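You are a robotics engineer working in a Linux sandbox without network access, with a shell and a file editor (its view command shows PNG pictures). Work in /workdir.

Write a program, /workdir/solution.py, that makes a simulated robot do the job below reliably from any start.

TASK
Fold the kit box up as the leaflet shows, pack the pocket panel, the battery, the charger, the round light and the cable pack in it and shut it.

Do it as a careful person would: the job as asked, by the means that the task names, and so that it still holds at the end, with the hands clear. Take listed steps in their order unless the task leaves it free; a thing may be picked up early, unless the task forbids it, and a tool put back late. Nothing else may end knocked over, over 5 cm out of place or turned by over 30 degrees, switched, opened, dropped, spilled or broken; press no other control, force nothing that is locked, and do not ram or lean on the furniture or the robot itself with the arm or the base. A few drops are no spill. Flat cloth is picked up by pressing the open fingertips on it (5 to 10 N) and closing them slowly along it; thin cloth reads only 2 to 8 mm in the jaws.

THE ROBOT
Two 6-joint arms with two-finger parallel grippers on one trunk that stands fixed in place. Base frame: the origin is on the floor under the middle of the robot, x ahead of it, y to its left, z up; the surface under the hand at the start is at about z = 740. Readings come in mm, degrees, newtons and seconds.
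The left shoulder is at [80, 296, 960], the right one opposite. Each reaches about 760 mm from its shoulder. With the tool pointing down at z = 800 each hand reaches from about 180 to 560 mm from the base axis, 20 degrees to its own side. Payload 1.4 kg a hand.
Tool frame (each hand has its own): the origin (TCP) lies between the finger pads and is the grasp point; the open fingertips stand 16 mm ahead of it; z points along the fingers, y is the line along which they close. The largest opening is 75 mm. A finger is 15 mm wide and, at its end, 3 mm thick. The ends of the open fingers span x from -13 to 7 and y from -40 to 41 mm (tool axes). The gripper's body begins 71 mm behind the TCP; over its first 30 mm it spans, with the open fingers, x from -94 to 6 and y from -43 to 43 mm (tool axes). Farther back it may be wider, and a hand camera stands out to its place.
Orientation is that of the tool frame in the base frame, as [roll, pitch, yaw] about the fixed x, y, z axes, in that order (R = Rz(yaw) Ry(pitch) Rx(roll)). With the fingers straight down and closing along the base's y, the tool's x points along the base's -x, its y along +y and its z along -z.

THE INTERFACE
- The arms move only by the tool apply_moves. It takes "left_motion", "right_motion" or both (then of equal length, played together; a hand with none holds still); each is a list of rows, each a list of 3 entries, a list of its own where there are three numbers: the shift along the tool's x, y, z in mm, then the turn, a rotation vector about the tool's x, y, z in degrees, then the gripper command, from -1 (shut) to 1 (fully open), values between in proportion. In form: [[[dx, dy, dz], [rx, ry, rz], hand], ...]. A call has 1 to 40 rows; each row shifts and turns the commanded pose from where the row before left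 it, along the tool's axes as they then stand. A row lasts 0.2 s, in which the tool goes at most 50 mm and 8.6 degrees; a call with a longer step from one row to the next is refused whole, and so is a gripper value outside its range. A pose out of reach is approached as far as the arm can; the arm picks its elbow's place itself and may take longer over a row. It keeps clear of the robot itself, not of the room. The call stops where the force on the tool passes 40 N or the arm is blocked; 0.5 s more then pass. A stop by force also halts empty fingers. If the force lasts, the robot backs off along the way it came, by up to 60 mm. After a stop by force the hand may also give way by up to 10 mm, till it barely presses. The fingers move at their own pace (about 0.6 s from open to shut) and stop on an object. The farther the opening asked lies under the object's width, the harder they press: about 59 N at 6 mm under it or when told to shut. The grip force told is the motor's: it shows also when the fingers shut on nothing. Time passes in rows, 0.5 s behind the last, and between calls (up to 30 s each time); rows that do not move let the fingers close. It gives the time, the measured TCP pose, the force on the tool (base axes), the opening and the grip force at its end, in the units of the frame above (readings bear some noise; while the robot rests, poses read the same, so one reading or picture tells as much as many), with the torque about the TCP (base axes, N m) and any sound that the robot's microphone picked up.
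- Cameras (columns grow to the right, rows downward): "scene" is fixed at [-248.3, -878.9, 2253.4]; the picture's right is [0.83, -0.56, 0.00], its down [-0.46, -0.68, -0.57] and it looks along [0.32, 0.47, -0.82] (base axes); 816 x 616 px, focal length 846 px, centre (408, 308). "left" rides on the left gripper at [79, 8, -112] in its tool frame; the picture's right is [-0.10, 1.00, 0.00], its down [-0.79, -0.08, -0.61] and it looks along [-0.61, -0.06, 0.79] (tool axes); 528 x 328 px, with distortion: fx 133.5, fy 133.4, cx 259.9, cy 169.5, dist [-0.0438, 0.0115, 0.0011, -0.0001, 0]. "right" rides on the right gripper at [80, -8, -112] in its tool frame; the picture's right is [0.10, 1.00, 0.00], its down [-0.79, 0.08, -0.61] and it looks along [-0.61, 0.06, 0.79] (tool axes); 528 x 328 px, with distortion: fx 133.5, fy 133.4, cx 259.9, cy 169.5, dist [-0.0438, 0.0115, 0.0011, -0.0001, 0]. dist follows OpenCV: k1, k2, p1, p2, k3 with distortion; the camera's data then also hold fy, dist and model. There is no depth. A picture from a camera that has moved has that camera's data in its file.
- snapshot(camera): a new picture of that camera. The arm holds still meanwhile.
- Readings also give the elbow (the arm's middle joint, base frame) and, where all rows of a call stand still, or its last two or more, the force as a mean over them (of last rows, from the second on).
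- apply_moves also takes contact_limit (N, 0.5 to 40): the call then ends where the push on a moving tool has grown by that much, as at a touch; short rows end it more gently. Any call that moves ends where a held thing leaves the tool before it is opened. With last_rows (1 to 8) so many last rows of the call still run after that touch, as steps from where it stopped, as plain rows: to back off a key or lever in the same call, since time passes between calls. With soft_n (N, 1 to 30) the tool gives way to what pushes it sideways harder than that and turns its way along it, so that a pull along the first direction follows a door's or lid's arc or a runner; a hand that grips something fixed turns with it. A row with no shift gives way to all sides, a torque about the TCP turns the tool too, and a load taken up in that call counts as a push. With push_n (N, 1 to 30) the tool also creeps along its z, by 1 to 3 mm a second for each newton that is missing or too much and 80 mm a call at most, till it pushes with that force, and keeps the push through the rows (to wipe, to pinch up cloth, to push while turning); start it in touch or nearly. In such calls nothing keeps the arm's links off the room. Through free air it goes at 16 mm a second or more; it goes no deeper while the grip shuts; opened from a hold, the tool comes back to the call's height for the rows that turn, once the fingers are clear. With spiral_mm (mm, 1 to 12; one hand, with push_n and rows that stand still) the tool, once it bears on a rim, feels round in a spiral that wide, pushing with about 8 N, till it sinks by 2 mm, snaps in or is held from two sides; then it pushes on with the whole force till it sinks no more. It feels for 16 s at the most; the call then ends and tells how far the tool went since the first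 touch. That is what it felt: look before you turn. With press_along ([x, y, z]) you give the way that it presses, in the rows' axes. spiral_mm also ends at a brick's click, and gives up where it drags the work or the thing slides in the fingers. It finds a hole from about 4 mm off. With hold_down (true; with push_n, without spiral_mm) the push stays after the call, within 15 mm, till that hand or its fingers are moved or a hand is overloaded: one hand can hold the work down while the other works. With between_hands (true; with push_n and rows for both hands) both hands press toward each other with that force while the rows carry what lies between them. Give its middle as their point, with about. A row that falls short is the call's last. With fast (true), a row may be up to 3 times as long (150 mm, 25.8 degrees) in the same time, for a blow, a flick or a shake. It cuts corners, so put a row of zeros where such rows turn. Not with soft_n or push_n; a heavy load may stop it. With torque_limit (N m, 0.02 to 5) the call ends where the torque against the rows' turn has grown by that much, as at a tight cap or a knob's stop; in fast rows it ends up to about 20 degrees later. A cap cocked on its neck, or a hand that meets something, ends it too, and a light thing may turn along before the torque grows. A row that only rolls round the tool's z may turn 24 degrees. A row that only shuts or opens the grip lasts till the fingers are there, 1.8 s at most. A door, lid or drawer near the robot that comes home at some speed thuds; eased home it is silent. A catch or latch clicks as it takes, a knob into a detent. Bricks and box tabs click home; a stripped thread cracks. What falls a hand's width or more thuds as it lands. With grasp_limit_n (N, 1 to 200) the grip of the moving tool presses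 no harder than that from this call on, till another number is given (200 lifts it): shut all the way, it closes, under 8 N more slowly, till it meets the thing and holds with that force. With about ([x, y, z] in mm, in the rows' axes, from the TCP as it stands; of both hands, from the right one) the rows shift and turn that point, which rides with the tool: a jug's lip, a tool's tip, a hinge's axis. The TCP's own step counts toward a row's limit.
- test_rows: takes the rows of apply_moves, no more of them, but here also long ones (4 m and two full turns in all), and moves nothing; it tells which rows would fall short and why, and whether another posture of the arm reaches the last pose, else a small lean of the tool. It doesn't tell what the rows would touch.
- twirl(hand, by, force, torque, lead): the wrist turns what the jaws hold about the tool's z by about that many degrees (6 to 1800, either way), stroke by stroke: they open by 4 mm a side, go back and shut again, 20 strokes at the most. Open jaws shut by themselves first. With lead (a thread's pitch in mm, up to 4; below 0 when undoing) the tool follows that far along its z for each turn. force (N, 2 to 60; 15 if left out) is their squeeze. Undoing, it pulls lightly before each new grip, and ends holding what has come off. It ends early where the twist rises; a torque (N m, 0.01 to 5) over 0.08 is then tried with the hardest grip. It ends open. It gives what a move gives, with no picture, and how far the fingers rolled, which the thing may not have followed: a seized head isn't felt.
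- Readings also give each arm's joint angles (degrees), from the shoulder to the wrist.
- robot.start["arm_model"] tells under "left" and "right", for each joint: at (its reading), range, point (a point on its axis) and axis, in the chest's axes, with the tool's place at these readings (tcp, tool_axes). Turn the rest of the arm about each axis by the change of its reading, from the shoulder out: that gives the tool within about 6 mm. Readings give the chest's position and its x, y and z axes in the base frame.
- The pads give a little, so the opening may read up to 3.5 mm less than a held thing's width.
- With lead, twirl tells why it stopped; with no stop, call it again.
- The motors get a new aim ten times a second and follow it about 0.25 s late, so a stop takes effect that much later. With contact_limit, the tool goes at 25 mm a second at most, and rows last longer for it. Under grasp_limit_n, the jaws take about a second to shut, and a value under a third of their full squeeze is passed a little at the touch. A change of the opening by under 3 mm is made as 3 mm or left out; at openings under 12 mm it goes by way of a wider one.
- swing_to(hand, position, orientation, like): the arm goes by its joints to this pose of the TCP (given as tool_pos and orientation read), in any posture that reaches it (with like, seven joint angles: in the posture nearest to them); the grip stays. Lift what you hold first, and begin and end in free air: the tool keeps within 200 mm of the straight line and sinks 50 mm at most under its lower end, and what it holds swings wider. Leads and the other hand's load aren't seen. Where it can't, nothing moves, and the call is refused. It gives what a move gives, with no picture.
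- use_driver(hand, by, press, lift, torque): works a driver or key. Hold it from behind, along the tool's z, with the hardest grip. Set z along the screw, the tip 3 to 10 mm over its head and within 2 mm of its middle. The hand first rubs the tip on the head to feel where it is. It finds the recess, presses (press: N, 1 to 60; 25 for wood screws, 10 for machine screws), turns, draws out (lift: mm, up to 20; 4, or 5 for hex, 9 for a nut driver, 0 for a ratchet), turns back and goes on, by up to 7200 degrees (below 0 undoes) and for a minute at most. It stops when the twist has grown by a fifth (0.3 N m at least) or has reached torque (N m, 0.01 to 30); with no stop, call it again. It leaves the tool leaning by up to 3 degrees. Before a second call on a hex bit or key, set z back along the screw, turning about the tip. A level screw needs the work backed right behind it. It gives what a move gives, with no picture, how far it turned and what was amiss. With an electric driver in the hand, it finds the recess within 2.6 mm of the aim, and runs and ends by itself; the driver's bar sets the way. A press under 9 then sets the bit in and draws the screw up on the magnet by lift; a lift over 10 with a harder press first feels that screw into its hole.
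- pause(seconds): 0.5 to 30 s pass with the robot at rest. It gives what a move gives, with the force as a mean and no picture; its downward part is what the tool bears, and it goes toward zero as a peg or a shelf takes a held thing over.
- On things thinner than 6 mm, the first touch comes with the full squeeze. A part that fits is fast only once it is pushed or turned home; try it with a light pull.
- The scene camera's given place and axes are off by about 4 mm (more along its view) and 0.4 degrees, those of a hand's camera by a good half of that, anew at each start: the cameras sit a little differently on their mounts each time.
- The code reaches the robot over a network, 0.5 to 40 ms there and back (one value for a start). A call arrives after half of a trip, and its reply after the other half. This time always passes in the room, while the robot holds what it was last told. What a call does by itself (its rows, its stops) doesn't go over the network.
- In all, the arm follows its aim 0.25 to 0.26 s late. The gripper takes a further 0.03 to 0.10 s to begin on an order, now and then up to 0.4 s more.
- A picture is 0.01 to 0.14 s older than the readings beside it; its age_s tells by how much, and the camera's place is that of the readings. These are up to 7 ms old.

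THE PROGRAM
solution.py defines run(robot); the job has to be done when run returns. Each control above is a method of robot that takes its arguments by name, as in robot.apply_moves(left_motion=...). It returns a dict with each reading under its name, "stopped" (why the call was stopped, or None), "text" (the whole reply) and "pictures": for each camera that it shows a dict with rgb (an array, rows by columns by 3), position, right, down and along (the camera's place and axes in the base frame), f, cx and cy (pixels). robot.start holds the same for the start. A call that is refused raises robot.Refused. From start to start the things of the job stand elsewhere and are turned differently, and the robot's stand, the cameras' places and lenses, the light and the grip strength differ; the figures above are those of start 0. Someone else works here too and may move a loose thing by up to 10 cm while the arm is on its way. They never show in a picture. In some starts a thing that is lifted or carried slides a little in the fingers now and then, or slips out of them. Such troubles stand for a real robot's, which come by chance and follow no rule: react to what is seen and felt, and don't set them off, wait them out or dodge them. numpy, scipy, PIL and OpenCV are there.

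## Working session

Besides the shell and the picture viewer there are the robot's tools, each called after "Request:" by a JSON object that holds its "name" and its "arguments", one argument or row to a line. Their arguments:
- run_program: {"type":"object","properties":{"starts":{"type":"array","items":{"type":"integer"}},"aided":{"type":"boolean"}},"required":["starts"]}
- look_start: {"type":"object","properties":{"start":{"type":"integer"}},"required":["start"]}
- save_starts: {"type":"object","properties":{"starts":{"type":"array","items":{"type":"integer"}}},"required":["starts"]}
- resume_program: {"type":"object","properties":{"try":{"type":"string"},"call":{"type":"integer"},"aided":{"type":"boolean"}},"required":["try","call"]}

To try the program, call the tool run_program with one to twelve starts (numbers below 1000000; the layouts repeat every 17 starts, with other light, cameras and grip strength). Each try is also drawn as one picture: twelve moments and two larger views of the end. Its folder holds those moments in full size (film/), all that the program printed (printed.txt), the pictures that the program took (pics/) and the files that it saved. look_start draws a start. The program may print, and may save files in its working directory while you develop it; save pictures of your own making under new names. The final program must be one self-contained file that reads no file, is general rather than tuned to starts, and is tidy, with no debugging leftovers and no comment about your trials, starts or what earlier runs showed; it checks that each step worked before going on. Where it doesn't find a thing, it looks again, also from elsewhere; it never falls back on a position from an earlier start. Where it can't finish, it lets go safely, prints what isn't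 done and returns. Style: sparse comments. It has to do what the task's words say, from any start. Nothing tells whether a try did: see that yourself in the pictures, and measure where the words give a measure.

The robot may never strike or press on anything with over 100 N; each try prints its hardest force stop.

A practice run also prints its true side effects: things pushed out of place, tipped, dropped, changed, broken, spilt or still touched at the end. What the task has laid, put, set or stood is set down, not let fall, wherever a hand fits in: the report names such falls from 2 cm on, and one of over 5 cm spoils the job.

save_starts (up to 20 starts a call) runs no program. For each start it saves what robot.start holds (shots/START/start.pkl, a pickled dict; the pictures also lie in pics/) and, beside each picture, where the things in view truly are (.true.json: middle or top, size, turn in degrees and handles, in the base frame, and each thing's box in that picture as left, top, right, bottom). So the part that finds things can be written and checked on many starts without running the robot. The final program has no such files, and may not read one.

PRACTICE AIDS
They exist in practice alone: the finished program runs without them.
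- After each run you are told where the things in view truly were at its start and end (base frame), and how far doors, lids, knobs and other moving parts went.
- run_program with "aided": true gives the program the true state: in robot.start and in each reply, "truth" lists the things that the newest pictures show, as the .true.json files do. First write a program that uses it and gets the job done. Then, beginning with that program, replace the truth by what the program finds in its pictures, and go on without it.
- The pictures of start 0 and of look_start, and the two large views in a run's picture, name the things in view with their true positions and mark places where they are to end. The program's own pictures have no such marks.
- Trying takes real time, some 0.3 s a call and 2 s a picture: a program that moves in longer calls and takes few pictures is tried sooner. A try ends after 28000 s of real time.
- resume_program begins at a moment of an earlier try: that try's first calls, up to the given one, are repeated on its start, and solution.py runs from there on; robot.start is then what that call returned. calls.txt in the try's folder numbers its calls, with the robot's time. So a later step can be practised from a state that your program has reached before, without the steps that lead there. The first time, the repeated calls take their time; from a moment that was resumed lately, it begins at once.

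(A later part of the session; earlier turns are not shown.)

```bash
cd /workdir && cat src/head.txt src/kin.py src/box.py src/est.py
```

```text
"""Folds the kit box, packs its five items and shuts it.

The outline of the card, seen by all three cameras, tells where the box and its folds are and how far the arms are
off their readings. One hand holds the box down while the other folds; the box is shifted where a fold is out of
easy reach. After each step the box or the item is looked at again, and a step that has not worked is repeated.
"""
import re
from collections import Counter, namedtuple
from contextlib import suppress
from copy import copy, deepcopy
from functools import partial
from itertools import product

import cv2
import numpy as np
from scipy.interpolate import interp1d
from scipy.spatial import cKDTree
from scipy.spatial.transform import Rotation

HANDS = ('left', 'right')
SIDE = {'left': 1, 'right': -1}
OTHER = {'left': 'right', 'right': 'left'}
TABLE = 740.0
DOWN = np.diag([-1.0, 1.0, -1.0])
EX, EY, EZ = np.eye(3)


def rot(v):
    return cv2.Rodrigues(np.radians(np.asarray(v, float)))[0]


def rotvec(R):
    return Rotation.from_matrix(R).as_rotvec(degrees=True)


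def about(axis, angle):
    angle, i, j = np.radians(angle), (axis + 1) % 3, (axis + 2) % 3
    R = np.zeros(np.shape(angle) + (3, 3))
    R[..., axis, axis] = 1
    R[..., i, i] = R[..., j, j] = np.cos(angle)
    R[..., j, i] = np.sin(angle)
    R[..., i, j] = -R[..., j, i]
    return R


rx, ry, rz = (partial(about, axis) for axis in range(3))


def frame(R=None, p=(0, 0, 0)):
    R = np.eye(3) if R is None else R
    T = np.zeros(np.broadcast_shapes(R.shape[:-2], np.shape(p)[:-1]) + (4, 4))
    T[..., :3, :3], T[..., :3, 3], T[..., 3, 3] = R, p, 1
    return T


def inv(T):
    return frame(T[:3, :3].T, -T[:3, :3].T @ T[:3, 3])


def apply(T, p):
    return np.asarray(p, float) @ T[:3, :3].T + T[:3, 3]


def unit(v):
    return np.asarray(v, float) / np.linalg.norm(v)


def sind(a):
    return np.sin(np.radians(a))


def cosd(a):
    return np.cos(np.radians(a))


def atan2d(y, x):
    return np.degrees(np.arctan2(y, x))


# Joints: base yaw, shoulder, elbow, wrist pitch, wrist yaw, roll; the same signs for both arms.
Q_LOW = np.array([-140, -88, 2, -88, -88, -118.0])
Q_HIGH = np.array([140, 118, 152, 88, 88, 118.0])
WRIST_TO_TCP = np.array([44, 0, 166.3])


def chain(hand, q):
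    """Tool pose, and a point and an axis for each joint."""
    q = np.moveaxis(q, -1, 0)
    R1 = rz(q[0])
    p1 = R1[..., 2] * 960 + (60, 300 * SIDE[hand], 0)
    p2 = p1 + R1[..., 0] * 20
    p3 = p2 + (R1 @ ry(q[1]))[..., 2] * 264
    p4 = p3 + R1 @ ry(q[1] + q[2] - 90) @ (245, 0, 60)
    R4 = R1 @ ry(q[1] + q[2] + q[3] - 180)
    p5 = p4 - R4[..., 2] * 74
    R5 = R4 @ rx(q[4])
    R = R5 @ rz(q[5]) @ DOWN
    points = np.stack([p1, p2, p3, p4, p5, p5], -2)
    axes = np.stack([R1[..., 2], R1[..., 1], R1[..., 1], R1[..., 1], R4[..., 0], R5[..., 2]], -2)
    return frame(R, p5 + R @ WRIST_TO_TCP), points, axes


def fk(hand, q):
    return chain(hand, q)[0]


def ik(hand, T):
    """Joints for a tool pose; beyond the arm's reach the elbow is given as over-stretched."""
    R = T[..., :3, :3]
    x, y, z = np.moveaxis(T[..., :3, 3] - R @ WRIST_TO_TCP - (60, 300 * SIDE[hand], 960), -1, 0)
    yaw = atan2d(y, x)
    M = rz(-yaw) @ R @ DOWN
    pitch = atan2d(M[..., 0, 2], M[..., 2, 2])
    side = -np.degrees(np.arcsin(np.clip(M[..., 1, 2], -1, 1)))
    roll = atan2d(M[..., 1, 0], M[..., 1, 1])
    r, z = np.hypot(x, y) - 20 + 74 * sind(pitch), z + 74 * cosd(pitch)
    d, a, b = np.hypot(r, z), 264.0, np.hypot(245, 60)
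    bend = np.degrees(np.arccos(np.clip((d * d - a * a - b * b) / (2 * a * b), -1, 1)))
    shoulder = atan2d(r, z) - atan2d(b * sind(bend), a + b * cosd(bend))
    elbow = bend + atan2d(60, 245) - np.maximum(d - a - b, 0) / 2
    return np.stack([yaw, shoulder, elbow, pitch + 180 - shoulder - elbow, side, roll], -1)


def slack(q):
    """The margin in degrees to the nearest limit of a joint, or to a stretch at which force readings run wild."""
    bend = q[..., 2] - 13.8
    stretch = np.where(bend > 0, 258 * (1 - cosd(bend / 2)), bend) - 5.5
    return np.minimum(np.minimum(q - Q_LOW, Q_HIGH - q).min(-1), stretch)


def read_pose(reply, hand):
    R = Rotation.from_euler('xyz', reply[hand + '_orientation'], degrees=True).as_matrix()
    return frame(R, reply[hand + '_tool_pos'])


def between(A, B, t):
    R = A[:3, :3] @ rot(rotvec(A[:3, :3].T @ B[:3, :3]) * t)
    return frame(R, A[:3, 3] * (1 - t) + B[:3, 3] * t)


def gap(A, B):
    return np.linalg.norm(A[:3, 3] - B[:3, 3]), np.linalg.norm(rotvec(A[:3, :3].T @ B[:3, :3]))


def apart(A, B, millimetres, degrees):
    shift, turn = gap(A, B)
    return shift > millimetres or turn > degrees


# The blank, in its own frame: x across, y toward the front wall, z up from the table.
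CARD = 3.0


def both_halves(half):
    return half + [(-x, y) for x, y in half[::-1]]


def blank_panels():
    """name: (parent, point on the crease, axis of folding, outline). The base's angle is its tilt off the table."""
    panels = {
        'base': (None, (0, -91.5), EX, both_halves([(101.5, -91.5), (101.5, 91.5)])),
        'front': ('base', (0, 91.5), EX, both_halves([(102.8, 91.5), (102.8, 144.5)])),
        'top': ('front', (0, 144.5), EX, both_halves([(99, 144.5), (98.8, 151.5)])),
        'inner': ('top', (0, 151.5), EX, both_halves(
            [(98.8, 151.5), (96.2, 203), (73.5, 203), (73, 206), (40, 206), (39.5, 203)])),
        'back': ('base', (0, -91.5), -EX, both_halves([(101.5, -144.5), (101.5, -91.5)])),
        'lid': ('back', (0, -144.5), -EX, both_halves([(97, -317.7), (97, -144.5)])),
        'flap': ('lid', (0, -317.7), -EX, both_halves([(80.4, -363.2), (92.8, -317.7)])),
    }
    for s, tag in ((1, '+'), (-1, '-')):
        def put(name, parent, point, axis, outline):
            panels[name + tag] = (parent, (s * point[0], point[1]), axis, [(s * x, y) for x, y in outline])
        put('side', 'base', (101.5, 0), -s * EY, [(101.5, -88.3), (154.6, -88.3), (154.6, 88.3), (101.5, 88.3)])
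        for e, name in ((1, 'fear'), (-1, 'bear')):
            ear = [(105.5, 88.3), (152.8, 88.3), (152.8, 129), (142.7, 148.5), (105.5, 148.5)]
            put(name, 'side' + tag, (128, e * 88.3), e * EX, [(x, e * y) for x, y in ear])
        put('wing', 'lid', (97, -230), -s * EY, [(97, -311.5), (142.4, -294.4), (142.4, -201), (130, -176.3),
                                                 (113.8, -157.6), (97, -151)])
    for name, (parent, point, axis, outline) in panels.items():
        outline = np.array(outline, float)
        if cv2.contourArea(outline.astype('f4'), True) < 0:
            outline = outline[::-1]
        panels[name] = (parent, np.array([*point, CARD / 2]), axis, outline)
    return panels


PANELS = blank_panels()
NAMES = list(PANELS)
ON_THE_LID = 'wing+', 'wing-', 'flap'


def panel_poses(angles):
    poses = {}
    for (name, (parent, point, axis, _)), angle in zip(PANELS.items(), angles):
        R = rot(axis * angle)
        poses[name] = poses.get(parent, np.eye(4)) @ frame(R, point - R @ point)
    return poses


def posed(**angles):
    return panel_poses([angles.get(name, 0) for name in NAMES])


def outline_samples(step=4.0):
    points, normals, owner = [], [], []
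    for k, name in enumerate(NAMES):
        outline = PANELS[name][3]
        for a, b in zip(outline, np.roll(outline, -1, 0)):
            length = np.linalg.norm(b - a)
            d = (b - a) / length
            if length > 12:
                for t in np.linspace(4, length - 4, int((length - 8) / step) + 1):
                    points.append([*(a + d * t), 0])
                    normals.append([d[1], -d[0], 0])
                    owner.append(k)
    return np.array(points), np.array(normals), np.array(owner)


EDGE_POINTS, EDGE_NORMALS, EDGE_OWNER = outline_samples()
RIMS = {name: np.insert(np.vstack(np.linspace(outline, np.roll(outline, -1, 0), 10, False, axis=1)), 2, CARD / 2, 1)
        for name, (*_, outline) in PANELS.items()}


def inside(outline, p):
    a, b = outline, np.roll(outline, -1, 0)
    x, y = p[:, :1], p[:, 1:2]
    crossing = (a[:, 1] > y) != (b[:, 1] > y)
    at = a[:, 0] + (y - a[:, 1]) * (b[:, 0] - a[:, 0]) / (b[:, 1] - a[:, 1] + 1e-9)
    return (crossing & (x < at)).sum(1) % 2 == 1


def cast(poses, rays):
    """For rays from the origin of the poses' frame: the first panel that each meets (-1: none), and how far."""
    which, far = np.full(len(rays), -1), np.full(len(rays), np.inf)
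    for k, T in enumerate(poses):
        origin, d = inv(T)[:3, 3], rays @ T[:3, :3]
        for z in (0, CARD):
            t = (z - origin[2]) / (d[:, 2] + 1e-12)
            hit = (t > 0) & (t < far)
            hit[hit] = inside(PANELS[NAMES[k]][3], origin + d[hit] * t[hit, None])
            which[hit], far[hit] = k, t[hit]
    return which, far


SHAPE = 6 + len(NAMES)  # the box's pose and folds


def small(v):
    return frame(rot(v[3:6]), v[:3])


def camera_mount(hand):
    s = SIDE[hand]
    right, along = unit([-0.0973 * s, 0.9953, 0]), unit([-0.6091, -0.05955 * s, 0.7908])
    return frame(np.array([right, np.cross(along, right), along]).T, (79.5, 7.85 * s, -112))


class Picture:
    def __init__(self, camera, data, q=None):
        self.camera, self.q = camera, q
        self.rgb = cv2.GaussianBlur(data['rgb'].astype('f4'), (0, 0), 0.6)
        u, _, v = np.linalg.svd(np.array([data['right'], data['down'], data['along']]).T)
        self.given = frame(u @ v, data['position'])
        self.focal = np.array([data['f'], data.get('fy', data['f'])])
        self.centre = np.array([data['cx'], data['cy']]) - 0.5
        self.dist = np.array(data.get('dist', np.zeros(5)), float)
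        warm = warmth(self.rgb)
        self.cardness = np.select([warm > 0.17, warm < -0.05, self.rgb[..., 2] > 110], [1, -1, -0.4])

    def project(self, X):
        z = np.maximum(X[..., 2], 1e-3)
        x, y = X[..., 0] / z, X[..., 1] / z
        k1, k2, p1, p2, k3 = self.dist
        r = np.minimum(x * x + y * y, 9)
        d = 1 + r * (k1 + r * (k2 + r * k3))
        bent = [x * d + 2 * p1 * x * y + p2 * (r + 2 * x * x), y * d + p1 * (r + 2 * y * y) + 2 * p2 * x * y]
        return np.stack(bent, -1) * self.focal + self.centre

    def rays(self, pixels):
        X = np.concatenate([(pixels - self.centre) / self.focal, np.ones(pixels.shape[:-1] + (1,))], -1)
        for _ in range(8 if self.dist.any() else 0):
            X[..., :2] += 0.8 * (pixels - self.project(X)) / self.focal
        return X / np.linalg.norm(X, axis=-1, keepdims=True)

    def shows(self, pixels, border=3):
        return ((pixels > border) & (pixels < np.array(self.rgb.shape[1::-1]) - 1 - border)).all(-1)

    def sample(self, pixels):
        return cv2.remap(self.rgb, pixels.astype('f4'), None, cv2.INTER_LINEAR)


def warmth(rgb):
    return (rgb[..., 0] - rgb[..., 2]) / (rgb[..., 0] + rgb[..., 2] + 10)


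class World:
    """A Kalman filter over the errors of both arms and all cameras, the box's pose and its folds."""
    ARM = {'left': slice(0, 28), 'right': slice(28, 56)}
    SCENE, BOX, FOLDS, SIZE = slice(56, 62), slice(62, 68), slice(68, 83), 83
    # joint offsets, play, sag, the arm's foot, the camera's mount
    PLAY = np.array([0.15, 0.04, 0.04, 0.08, 0.12, 0.2])
    ARM_SPREAD = np.r_[1.5, 1.5, 1.5, 3, 3, 3, PLAY, 0.08, 0.1, 0.3, 0.5, 6, 6, 6, 1, 1, 1, 3, 2, 3, 0.3, 0.3, 0.3]
    SAG = np.array([0.03, 0.05, 0.35, 0.8])
    MASSES = np.array([1.47, 0.98, 0.47, 1.1])

    def __init__(self):
        self.x, self.table_edge = np.zeros(self.SIZE), 0.0
        spread = np.r_[self.ARM_SPREAD, self.ARM_SPREAD, 4, 4, 9, 0.35, 0.35, 0.35, np.zeros(SHAPE)]
        self.P = np.diag(spread ** 2 + 1e-6)

    def arm_errors(self, hand, q, x=None):
        """What the joints truly stand beyond their readings, and how the arm's foot is displaced."""
        e = (self.x if x is None else x)[self.ARM[hand]]
        T, points, axes = chain(hand, q)
        gripper = T[..., None, :3, :] @ (-44, 0, -105, 1)
        centres = np.concatenate([(points[..., 1:3, :] + points[..., 2:4, :]) / 2, points[..., 4:5, :], gripper], -2)
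        beyond = np.zeros_like(q) + e[:6] + e[6:12]
        for j in range(1, 5):
            lever = self.MASSES[j - 1:] @ (centres[..., j - 1:, :] - points[..., j:j + 1, :])
            torque = 9.81e-3 * (lever[..., 0] * axes[..., j, 1] - lever[..., 1] * axes[..., j, 0])
            beyond[..., j] += (self.SAG[j - 1] + e[11 + j]) * torque
        foot = frame(None, (60, 300 * SIDE[hand], 960))
        return beyond, foot @ small(e[16:22]) @ inv(foot)

    def tool(self, hand, q, x=None):
        beyond, foot = self.arm_errors(hand, q, x)
        return foot @ fk(hand, q + beyond)

    def joints_for(self, hand, T):
        """The readings at which the tool truly is at T."""
        q = ik(hand, T)
        for _ in range(2):
            beyond, foot = self.arm_errors(hand, q)
            q = ik(hand, inv(foot) @ T) - beyond
        return q

    def camera(self, pic, x=None):
        x = self.x if x is None else x
        if pic.camera == 'scene':
            return pic.given @ small(x[self.SCENE])
        return self.tool(pic.camera, pic.q, x) @ small(x[self.ARM[pic.camera]][22:]) @ camera_mount(pic.camera)

    def box(self, x=None):
        b = (self.x if x is None else x)[self.BOX]
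        return frame(rz(b[5]) @ rot((b[3], b[4], 0)), b[:3] + (0, 0, TABLE))

    def put_box(self, pose):
        self.x[self.BOX][[0, 1, 5]] = *pose[:2, 3], atan2d(pose[1, 0], pose[0, 0])

    def fold(self, name):
        return self.x[self.FOLDS][NAMES.index(name)]

    def reset(self, index, value, spread):
        index = np.arange(self.SIZE)[index]
        self.x[index] = value
        self.P[index, :] = 0
        self.P[:, index] = 0
        self.P[index, index] = np.square(spread) + 1e-6

    def expect(self, name, angle, spread):
        self.reset(self.FOLDS.start + NAMES.index(name), angle, spread)

    def loosen(self, shift, turn, fold=0.0):
        self.P[self.BOX, self.BOX] += np.diag(np.square([shift, shift, 0, 0, 0, turn]))
        free = (self.x[self.FOLDS] > 5) & (self.P.diagonal()[self.FOLDS] > 1e-4)
        self.P[self.FOLDS, self.FOLDS] += np.diag(np.square(fold * free))

    def forget_play(self, hand):
        start = self.ARM[hand].start
        self.reset(slice(start + 6, start + 12), 0, self.PLAY)

    def regain(self, pictures, unsure):
        """Search for the box's pose and for these groups of folds by its silhouette. True if they come out far off."""
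        views = [(pic, inv(self.camera(pic))) for pic in pictures]

        def score(x):
            return sum(coverage(pic, camera @ self.box(x), x[self.FOLDS]) for pic, camera in views)

        def best_of(moves, margin):
            trials = [self.x + move for move in moves]
            scores = list(map(score, trials))
            if max(scores) <= score(self.x) + margin:
                return False
            self.x = trials[np.argmax(scores)]
            return True

        shifts = np.eye(self.SIZE)[self.BOX][[0, 1, 5]] * [[1], [1], [0.3]]
        shifts, before = np.vstack([shifts, -shifts]), self.x
        for size in (40, 20, 10, 5, 2):
            while best_of(size * shifts, 5):
                pass
        self.loosen(8, 2.5)
        for names in unsure:
            axes = np.eye(self.SIZE)[self.FOLDS][[NAMES.index(name) for name in names]]
            turns = np.array(list(product(range(-10, 116, (5, 12, 24)[len(names) - 1]), repeat=len(names)))) - axes @ self.x
            if best_of(turns[abs(turns).max(1) > 8] @ axes, 0.004 * abs(score(self.x)) + 50):
                while best_of(np.array(list(product((-4, 0, 4), repeat=len(names)))) @ axes, 5):
                    pass
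                for name in names:
                    self.expect(name, self.fold(name), 8)
        return abs(self.x - before).max() > 8

    def update(self, pictures, unsure):
        """Take in pictures, starting from what is known or from a new search, whichever explains more edges."""
        afresh = deepcopy(self)
        counts = list(map(self.absorb, pictures))
        if afresh.regain(pictures, unsure):
            other = list(map(afresh.absorb, pictures))
            if abs(afresh.x - self.x).max() > 6: print('REGAIN' if sum(other) > sum(counts) + 10 else 'regain', counts, other, afresh.x[self.BOX][[0, 1, 5]].round(), [(n, round(afresh.fold(n))) for n in NAMES if abs(afresh.fold(n) - self.fold(n)) > 6])  # DEV
            if sum(other) > sum(counts) + 10:
                self.x, self.P = afresh.x, afresh.P
                counts = other  # DEV
        if self.fold('base') < 8:
            self.expect('base', 0, 0)
        self.counts = counts  # DEV

    def view(self, pic):
        """The box in the camera's frame, and how that pose and the folds change with the state."""
        M = inv(self.camera(pic)) @ self.box()
        G = np.zeros((SHAPE, self.SIZE))
        G[6:, self.FOLDS] = np.eye(len(NAMES))
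        for i in np.r_[self.ARM.get(pic.camera, self.SCENE), self.BOX]:
            x = self.x.copy()
            x[i] += 0.01
            D = inv(M) @ inv(self.camera(pic, x)) @ self.box(x)
            G[:6, i] = np.r_[D[:3, 3], np.degrees([D[2, 1], D[0, 2], D[1, 0]])] / 0.01
        return M, G

    def absorb(self, pic):
        """Fit the box's outline to a picture. Gives the number of edge points that agree."""
        M, G = self.view(pic)
        S = G @ self.P @ G.T + 1e-8 * np.eye(SHAPE)
        fit = fit_outline(pic, M, self.x[self.FOLDS], S)
        if fit is None:
            return 0
        pose, folds, information, pull, count = fit
        prior = self.x.copy()
        for _ in range(2):
            D = inv(M) @ pose
            miss = np.r_[D[:3, 3], rotvec(D[:3, :3]), folds - self.x[self.FOLDS]] + G @ (self.x - prior)
            gain = self.P @ G.T @ np.linalg.inv(np.eye(SHAPE) + information @ G @ self.P @ G.T)
            self.x = prior + gain @ (information @ miss + pull)
            P = self.P - gain @ information @ G @ self.P
            M, G = self.view(pic)
        self.P = (P + P.T) / 2
        if pic.camera in HANDS:
            self.forget_play(pic.camera)
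        return count


def coverage(pic, M, folds):
    """How many more pixels of card than of background lie within the box's silhouette."""
    mask = np.zeros(pic.rgb.shape[:2], 'u1')
    for name, T in panel_poses(folds).items():
        X = apply(M @ T, RIMS[name])
        if (X[:, 2] > 5).any():
            cv2.fillPoly(mask, [pic.project(X[X[:, 2] > 5]).round().astype('i4')], 1)
    return pic.cardness[mask > 0].sum()


def visible_edges(pic, M, folds):
    """Outline points that the camera sees: pixels, outward normals, what lies behind, and their derivatives."""
    local = panel_poses(folds)
    poses = np.array([M @ local[name] for name in NAMES])
    R, t = poses[EDGE_OWNER, :3, :3], poses[EDGE_OWNER, :3, 3]
    X = np.einsum('nij,nj->ni', R, EDGE_POINTS) + t
    out, up = np.einsum('nij,nj->ni', R, EDGE_NORMALS), R[:, :, 2]
    from_above, rim_seen = ((X + up * CARD / 2) * up).sum(1) < 0, (X * out).sum(1) < 0
    X = X + up * np.where(rim_seen, np.where(from_above, 1, CARD - 1), np.where(from_above, CARD, 0))[:, None]
    u = pic.project(X)
    keep = (X[:, 2] > 15) & pic.shows(u)
    X, u, out, up, from_above, owner = (a[keep] for a in (X, u, out, up, from_above, EDGE_OWNER))
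    along = pic.project(X + 0.3 * np.cross(up, out)) - u
    n = along[:, ::-1] * (-1, 1) * np.where(from_above, 1, -1)[:, None]
    n /= np.linalg.norm(n, axis=1, keepdims=True) + 1e-12
    behind, far = cast(poses, pic.rays(np.vstack([u + 1.5 * n, u + 3.5 * n, u - 0.5 * n])))
    behind, far = behind.reshape(3, -1), far.reshape(3, -1)
    seen = far.min(0) > np.linalg.norm(X, axis=1) - 6
    slope = np.stack([((pic.project(X + 0.1 * e) - u) * n).sum(1) * 10 for e in np.eye(3)], 1)
    J = np.zeros((len(X), SHAPE))
    J[:, :3] = slope @ M[:3, :3]
    J[:, 3:6] = np.radians(np.cross(X - M[:3, 3], slope)) @ M[:3, :3]
    for k, name in enumerate(NAMES):
        own = owner == k
        while name:
            parent, point, axis, _ = PANELS[name]
            T = poses[NAMES.index(name)]
            J[own, 6 + NAMES.index(name)] = np.radians(np.cross(X[own] - apply(T, point), slope[own]) @ T[:3, :3] @ axis)
            name = parent
    return u[seen], n[seen], behind[:2].max(0)[seen], J[seen], owner[seen]


def find_edges(pic, u, n, reach):
    """Along each normal, the offset of the step from card to table, and whether there is one."""
    s = np.arange(-reach - 3, reach + 3.01, 0.5)
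    rgb = pic.sample(u[:, None] + s[None, :, None] * n[:, None])
    colour, warm = rgb[..., 0] - rgb[..., 2], warmth(rgb)
    step = (colour[:, 5:-7] - colour[:, 7:-5]) * ((warm[:, :-12] > 0.1) & (warm[:, 12:] < -0.05))
    best, top = step.argmax(1), step.max(1)
    near = abs(np.arange(step.shape[1]) - best[:, None]) < 4
    weight = np.clip(step - 0.6 * top[:, None], 0, None) * near
    return weight @ s[6:-6] / (weight.sum(1) + 1e-9), top > 6


def fit_outline(pic, M, folds, S):
    """Refine the box's pose M in the camera's frame and its folds, whose covariance is S. None if too few edges agree."""
    prior, d, reach = np.linalg.inv(S), np.zeros(SHAPE), None
    for _ in range(12):
        u, n, behind, J, _ = visible_edges(pic, M @ small(d), folds + d[6:])
        u, n, J = u[behind < 0], n[behind < 0], J[behind < 0]
        if len(u) < 12:
            return None
        if reach is None:
            reach = np.clip(2.5 * np.percentile(np.sqrt(((J @ S) * J).sum(1)), 85), 4, 30)
        e, found = find_edges(pic, u, n, round(reach))
        J, e = J[found], e[found]
        move = np.zeros(SHAPE)
        for _ in range(8):
            w = 1 / (1 + ((e - J @ move) / max(0.5, reach / 5)) ** 2) ** 2 / 0.8 ** 2
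            information = J.T @ (J * w[:, None])
            move = np.linalg.solve(information + prior, J.T @ (w * e) - prior @ d)
        d += move
        if reach <= 2.5:
            break
        reach = max(2.5, reach * 0.7)
    count = int((abs(e - J @ move) < 0.8).sum())
    if count < max(12, 0.6 * len(e)):
        return None
    return M @ small(d), folds + d[6:], information, prior @ d, count
```

```bash
cd /workdir && cat tmp/src_064/ctl.py tmp/src_064/plan.py
```

```text
class Failed(Exception):
    pass


# Degrees that a joint yields for one N m: in its motor, and unread behind it.
GIVE = np.degrees(1 / np.array([300, 350, 300, 13, 13, 10.0]))
FLEX = np.array([0.03, 0.03, 0.05, 0.35, 0.8, 0.8])
TIP = np.array([0, 0, 16.0])


class Station:
    """Where a point of the tool stands, how the tool is turned and opened, and the force that the point exerts."""

    def __init__(self, place, R, opening, force=(0, 0, 0), point=TIP):
        self.place, self.R, self.opening, self.force, self.point = (
            np.asarray(v, float) for v in (place, R, opening, force, point))

    def pose(self):
        return frame(self.R, self.place - (self.R @ self.point[..., None])[..., 0])

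    def but(self, **changes):
        return Station(**{**vars(self), **changes})

    def within(self, T):
        return self.but(place=apply(T, self.place), R=T[:3, :3] @ self.R, force=self.force @ T[:3, :3].T)

    def raised(self, by):
        return self.but(place=self.place + by * EZ, force=0 * self.force)

    def toward(self, goal, t):
        mixed = {key: value + (vars(goal)[key] - value) * t for key, value in vars(self).items()}
        return Station(**mixed).but(R=self.R @ rot(rotvec(self.R.T @ goal.R) * t))


def stack(stations):
    return Station(**{key: [vars(s)[key] for s in stations] for key in vars(stations[0])})


def postures(world, hand, station):
    """The joints as they stand at a station, and as they must be commanded for its force."""
    q = world.joints_for(hand, station.pose())
    T, points, axes = chain(hand, q)
    at = T[..., :3, 3] + (T[..., :3, :3] @ station.point[..., None])[..., 0]
    torques = (np.cross(at[..., None, :] - points, station.force[..., None, :]) * axes).sum(-1) / 1000
    return q, q + torques * (GIVE + FLEX)


class Arms:
    """Moves the tools to true poses, by way of the world's picture of the arms' errors."""

    def __init__(self, robot, world):
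        self.robot, self.world, self.reply = robot, world, robot.start
        self.command = {h: read_pose(self.reply, h) for h in HANDS}
        self.opening = {h: min(75.0, self.width(h)) for h in HANDS}
        self.settled = {h: 1 for h in HANDS}
        self.station = {h: None for h in HANDS}
        self.heard, self.rows_sent = '', 0

    def joints(self, hand):
        q = ik(hand, read_pose(self.reply, hand))
        return q - FLEX / GIVE * (self.commanded(hand) - q)

    def commanded(self, hand):
        return ik(hand, self.command[hand])

    def pose(self, hand):
        return self.world.tool(hand, self.joints(hand))

    def aim(self, hand):
        if self.station[hand]:
            return self.station[hand]
        T = self.world.tool(hand, self.commanded(hand))
        return Station(apply(T, TIP), T[:3, :3], self.opening[hand])

    def miss(self, hand):
        """How far the working point stands from its station."""
        aim = self.aim(hand)
        return apply(self.pose(hand), aim.point) - aim.place

    def force(self, hand):
        return np.array(self.reply[hand + '_ft_force'])

    def width(self, hand):
        return self.reply[hand + '_grip_width']

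    def picture(self, camera):
        data = self.robot.snapshot(camera=camera)['pictures'][camera]
        return Picture(camera, data, self.joints(camera) if camera in HANDS else None)

    def wait(self, seconds):
        self.reply = self.robot.pause(seconds=seconds)
        self.heard += self.reply.get('heard') or ''

    def play(self, tracks, free=False, **options):
        """tracks: for each hand, a commanded pose and an opening for each row. True if all rows ran."""
        count = len(next(iter(tracks.values())))
        size = int(np.ceil(count / np.ceil(count / 40)))
        for first in range(0, count, size):
            motions, self.rows_sent, before = {}, first, dict(self.command)
            for hand, track in tracks.items():
                rows = motions[hand + '_motion'] = []
                for T, opening in track[first:first + size]:
                    D, grip = inv(self.command[hand]) @ T, float(np.clip(opening / 37.5 - 1, -1, 1))
                    rows.append([D[:3, 3].tolist(), rotvec(D[:3, :3]).tolist(), grip])
                    self.command[hand], self.opening[hand] = T, float(opening)
                self.station[hand] = None
            try:
                self.reply = self.robot.apply_moves(**motions, **options)
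            except self.robot.Refused as refusal:
                self.command = before
                print('!! refused', refusal)  # DEV
                raise Failed('a move was refused') from refusal
            self.heard += self.reply.get('heard') or ''
            self.robot.log[-1][2]['cmd'] = dict(self.command)  # DEV
            short = [h for h in HANDS if any(key.startswith(h + ' hand out of reach') for key in self.reply)]
            if short or self.reply['stopped']:
                print('!!', self.robot.n, self.reply['stopped'], [v for k, v in self.reply.items() if 'out of reach' in k])  # DEV
                for hand in tracks if self.reply['stopped'] else short:
                    self.command[hand], self.settled[hand] = read_pose(self.reply, hand), 1
                return False
        for hand in tracks if free else ():
            self.settled[hand] = min(self.settled[hand] + 1, 8)
            self.command[hand] = between(self.command[hand], read_pose(self.reply, hand), 1 / self.settled[hand])
        return True

    def move(self, paths, step=12.0, yielding=False, **options):
        """paths: for each hand, as many stations to pass on straight lines.

        Card that yields between the fingers reads as a lost grip; with yielding, the move then goes on.
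        """
        rows = {h: [self.aim(h)] for h in paths}
        for goals in zip(*paths.values()):
            starts, count = [rows[h][-1] for h in paths], 1
            for start, goal in zip(starts, goals):
                shift, turn = gap(start.pose(), goal.pose())
                change = np.linalg.norm(goal.force - start.force)
                count = max(count, np.ceil(shift / step), np.ceil(max(turn / 8, shift / 40) + change / 5))
            for hand, start, goal in zip(paths, starts, goals):
                rows[hand] += [start.toward(goal, t / count) for t in np.arange(1, count + 1)]
        tracks = {}
        for hand in paths:
            stations = stack(rows[hand][1:])
            q = postures(self.world, hand, stations)[1]
            if slack(q).min() < -1:
                print('reach', hand, q[slack(q).argmin()], stations.place[slack(q).argmin()])  # DEV
                raise Failed(f'the {hand} hand does not reach')
            tracks[hand] = list(zip(fk(hand, q), stations.opening))
        if self.play(tracks, **options):
            self.station.update({h: paths[h][-1] for h in paths})
            return True
        if yielding and (stop := re.search(r'row (\d+).*left the tool', self.reply['stopped'] or '')):
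            rest = {h: rows[h][self.rows_sent + int(stop[1]) + 1:] or rows[h][-1:] for h in paths}
            return self.move(rest, step, yielding, **options)
        return False

    def swing(self, routes, openings, pace):
        """Through free air, along these finely spaced joint angles; pace: the millimetres of a row at each of them."""
        shifts = [np.linalg.norm(np.diff(fk(h, q)[:, :3, 3], axis=0), axis=1) for h, q in routes.items()]
        turns = [np.linalg.norm(np.diff(q, axis=0), axis=1) * 3.3 for q in routes.values()]
        clock = np.r_[0, np.cumsum(np.max(shifts + turns, 0) / pace[1:] + 1e-6)]
        count = int(clock[-1] + 3)
        speed = np.minimum(np.minimum(np.arange(count), np.arange(count)[::-1]) + 1, 3)
        times = np.cumsum(speed) / speed.sum() * clock[-1]
        tracks = {h: [(T, openings[h]) for T in fk(h, interp1d(clock, q, axis=0)(times))] for h, q in routes.items()}
        return self.play(tracks, free=True, fast=True)


def hand_balls():
    """x, y, z, radius, and the finger that the ball rides on."""
    balls = [(-46, 0, -115, 34, 0), (-44, 0, -166, 43, 0), (84, 0, -118, 24, 0), (45, 0, -120, 15, 0),
             (12, 0, -118, 15, 0)]
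    for s in (-1, 1):
        balls += [(0, s, 11, 6, s), (-4, 3 * s, -5, 10, s), (-12, 5 * s, -28, 17, s), (-12, 13 * s, -55, 17, s),
                  (-45, 12 * s, -52, 18, s), (-78, 12 * s, -62, 17, s), (-16, 26 * s, -82, 22, 0),
                  (-74, 26 * s, -82, 22, 0)]
    return np.array(balls, float)


HAND_BALLS = hand_balls()
RADII = np.r_[HAND_BALLS[:, 3], 42, 45, 38, 38, 38, 38, 45, 43, 43, 43, 43, 48]
REST = {h: np.array([SIDE[h] * 25, 10, 100, 70, 0, 0.0]) for h in HANDS}
ROUTE_STEPS = 51
Route = namedtuple('Route', 'q balls room cost length')


def told_body(hand, q, opening):
    """Centres of the balls that cover a hand and its arm, as the robot takes them to be."""
    T, points, axes = chain(hand, q)
    local = HAND_BALLS[:, :3] + np.multiply.outer(opening, np.outer(HAND_BALLS[:, 4], EY / 2))
    gripper = local @ np.swapaxes(T[..., :3, :3], -1, -2) + T[..., None, :3, 3]
    motor = points[..., 4:5, :] + 68 * axes[..., 4:5, :]
    forearm = np.linspace(points[..., 3, :], points[..., 2, :], 5, endpoint=False, axis=-2)
    upper_arm = np.linspace(points[..., 2, :], points[..., 1, :], 6, axis=-2)
    return np.concatenate([gripper, motor, forearm, upper_arm], -2)


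def body(world, hand, q, opening):
    beyond, foot = world.arm_errors(hand, q)
    return apply(foot, told_body(hand, q + beyond, opening))


def room_between(a, b):
    squares = (a * a).sum(-1)[..., None] + (b * b).sum(-1)[..., None, :] - 2 * a @ np.swapaxes(b, -1, -2)
    return (np.sqrt(abs(squares)) - RADII[:, None] - RADII).min((-1, -2))


def room_to_trunk(balls):
    plate = np.linalg.norm(np.maximum(abs(balls - (0, 0, 826)) - (162, 433, 31), 0), axis=-1)
    shoulders = np.linalg.norm(abs(balls) - np.clip(balls, (60, 300, 860), (60, 300, 960)), axis=-1) - 63
    return (np.minimum(plate, shoulders) - RADII)[..., :-4].min(-1)


def room_around(balls, points):
    """The gap from a body to these points, to the table and to the robot's trunk."""
    table = np.where(RADII > 12, balls[..., 2] - TABLE + 6, np.inf)
    things = cKDTree(points).query(balls, distance_upper_bound=90)[0] if len(points) else np.inf
    return np.minimum((np.minimum(table, things) - RADII).min(-1), room_to_trunk(balls))


def shortfall(value, wanted):
    """A cost that reaches 10 where nothing is left of the wanted margin."""
    return 10 * np.square(np.maximum(1 - value / wanted, 0))


def panel_samples(step=10.0):
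    samples = {}
    for name, (_, _, _, outline) in PANELS.items():
        low, high = outline.min(0) + 0.5, outline.max(0) - 0.5
        grid = np.meshgrid(*[np.linspace(a, b, int((b - a) / step) + 2) for a, b in zip(low, high)], [CARD / 2])
        grid = np.stack(grid, -1).reshape(-1, 3)
        samples[name] = grid[inside(outline, grid)]
    return samples


PANEL_SAMPLES = panel_samples()


def card_points(world, without=(), **folds):
    """Points on the card that stands up, with some folds at other angles than now."""
    poses = panel_poses([folds.get(name, world.fold(name)) for name in CREASES])
    points = np.vstack([apply(poses[name], PANEL_SAMPLES[name]) for name in NAMES if name not in without])
    return apply(world.box(), points[points[:, 2] > 9])


def leanings(tilts, roll_step=45, heading_step=30):
    """Tool orientations that lean to all sides by these angles and are rolled all round, and their tilts."""
    leans = [(tilt, heading) for tilt in tilts for heading in (range(0, 360, heading_step) if tilt else (0,))]
    pairs = [(rot(rz(heading) @ EY * tilt) @ rz(roll) @ DOWN, tilt)
             for tilt, heading in leans for roll in range(0, 360, roll_step)]
    return tuple(np.array(column) for column in zip(*pairs))


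def hardship(world, hand, stations, points, spare=0):
    """The cost of standing at each station for want of reach, room or table, and the body there."""
    q, command = postures(world, hand, stations)
    balls = body(world, hand, q, stations.opening)
    margin = np.minimum(slack(q), slack(command))
    margin = np.minimum(margin, room_to_trunk(told_body(hand, command, stations.opening)) - 4)
    room = room_around(balls, points) + spare
    unborne = (stations.place[..., 2] < TABLE + 4.3) & (stations.place[..., 0] < world.table_edge + 12)
    return shortfall(margin, 12) + shortfall(room, 12) + 50 * ((margin < 1) | unborne) + 20 * (room < 3), balls


def detours(hand, a, b):
    """Corners of joint paths from a to b: straight, lifted, and by way of places all over the table."""
    def lifted(q):
        higher = ik(hand, frame(None, np.outer(np.linspace(0, 80, 5), EZ)) @ fk(hand, q))
        return higher[max(np.flatnonzero(slack(higher) > 3), default=0)]

    yaw, reach, height = np.mgrid[-75:76:15, 250:501:80, 90:291:100].reshape(3, -1)
    places = rz(yaw)[..., 0] * reach[:, None] + np.outer(TABLE + height, EZ) + (60, 300 * SIDE[hand], 0)
    vias = ik(hand, frame(rz(yaw) @ ry((height - 70) / 7) @ DOWN, places))
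    vias = np.vstack([vias[slack(vias) > 3], REST[hand]])
    vias[:, 5] = (a[5] + b[5]) / 2
    c, d = lifted(a), lifted(b)
    hoists = [(0, -up, bend, 0, 0, 0) for up, bend in ((0, 0), (10, 0), (20, 0), (28, 0), (30, 25))]
    return ([(a, *via, b) for via in [[], *vias[:, None]]] + [(a, c, via, d, b) for via in vias]
            + [(a, c, c + i, d + j, d, b) for i, j in product(hoists, hoists) if min(slack(c + i), slack(d + j)) > 0])


def rate_routes(world, hand, opening, points, load, corner_lists):
    paths, lengths = [], []
    for corners in corner_lists:
        way = np.r_[0, np.cumsum(abs(np.diff(corners, axis=0) * (2, 2, 2, 1, 1, 1)).max(1) + 1e-3)]
        paths.append(interp1d(way, corners, axis=0)(np.linspace(0, way[-1], ROUTE_STEPS)))
        lengths.append(way[-1] / 300)
    q, length = np.array(paths), np.array(lengths)
    balls = body(world, hand, q, opening)
    room = np.minimum(room_around(balls, points), (balls[..., 2] - RADII).min(-1) - TABLE)
    cost = shortfall(slack(q), 4).mean(1)
    if load is not None:
        T = world.tool(hand, q)
        carried = load @ np.swapaxes(T[..., :3, :3], -1, -2) + T[..., None, :3, 3]
        height = carried[..., 2].min(-1) - TABLE
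        room = np.min([room, height, cKDTree(points).query(carried, distance_upper_bound=60)[0].min(-1) - 5], 0)
        cost += height.max(1) / 150
    cost += shortfall(room, 25).mean(1) * length * 3 + shortfall(room, 10).max(1)
    return list(map(Route, q, balls, room, cost, length))


def route_options(world, hand, start, goal, opening, points, load):
    """The best few paths of one arm; where all are tight, they are bent at random for more room."""
    rate, chance = partial(rate_routes, world, hand, opening, points, load), np.random.default_rng(0)
    routes = rate(detours(hand, start, goal))
    for spread in np.geomspace(14, 2, 16):
        routes.sort(key=lambda route: route.cost + route.length)
        if routes[0].cost < 2:
            break
        corners = np.repeat([route.q[::10] for route in routes[:5]], 12, 0)
        bends = chance.normal(size=(60, 1, 6)) * (chance.random((60, 4, 1)) < 0.6) + chance.normal(size=(60, 4, 6)) / 3
        corners[:, 1:-1] += bends * spread * (0.7, 0.7, 1, 1.5, 1.5, 2.5)
        routes += rate(corners)
    return (sorted(routes, key=lambda route: route.cost + route.length)[:3]
            + sorted(routes, key=lambda route: route.cost + route.length - SIDE[hand] * route.balls[25, 0, 1] / 100)[:2])


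def find_routes(world, starts, goals, openings, points, loads):
    """Joint paths for both arms that keep clear of the points and of each other, and the room along them."""
    options = [route_options(world, h, starts[h], goals.get(h, starts[h]), openings[h], points, loads.get(h)) for h in HANDS]
    steps = np.arange(ROUTE_STEPS)
    early, late = np.r_[steps, 0 * steps + steps[-1]], np.r_[0 * steps, steps]
    plans = []
    for a, b, (i, j) in product(*options, ((steps, steps), (early, late), (late, early))):
        length = max(a.length, b.length) + min(a.length, b.length) * (0.3 if i is j else 1)
        room = room_between(a.balls[i], b.balls[j])
        plans.append((a.cost + b.cost + length + shortfall(room.min(), 35), (room, a.room[i], b.room[j]), a.q[i], b.q[j]))
    _, rooms, *routes = min(plans, key=lambda plan: plan[0])
    if _ > 6: print('route', round(_, 1), np.min(rooms, 1).round(), np.argmin(rooms, 1))  # DEV
    return {h: q for h, q in zip(HANDS, routes) if h in goals or np.ptp(q, axis=0).max() > 1}, np.min(rooms, 0)
```

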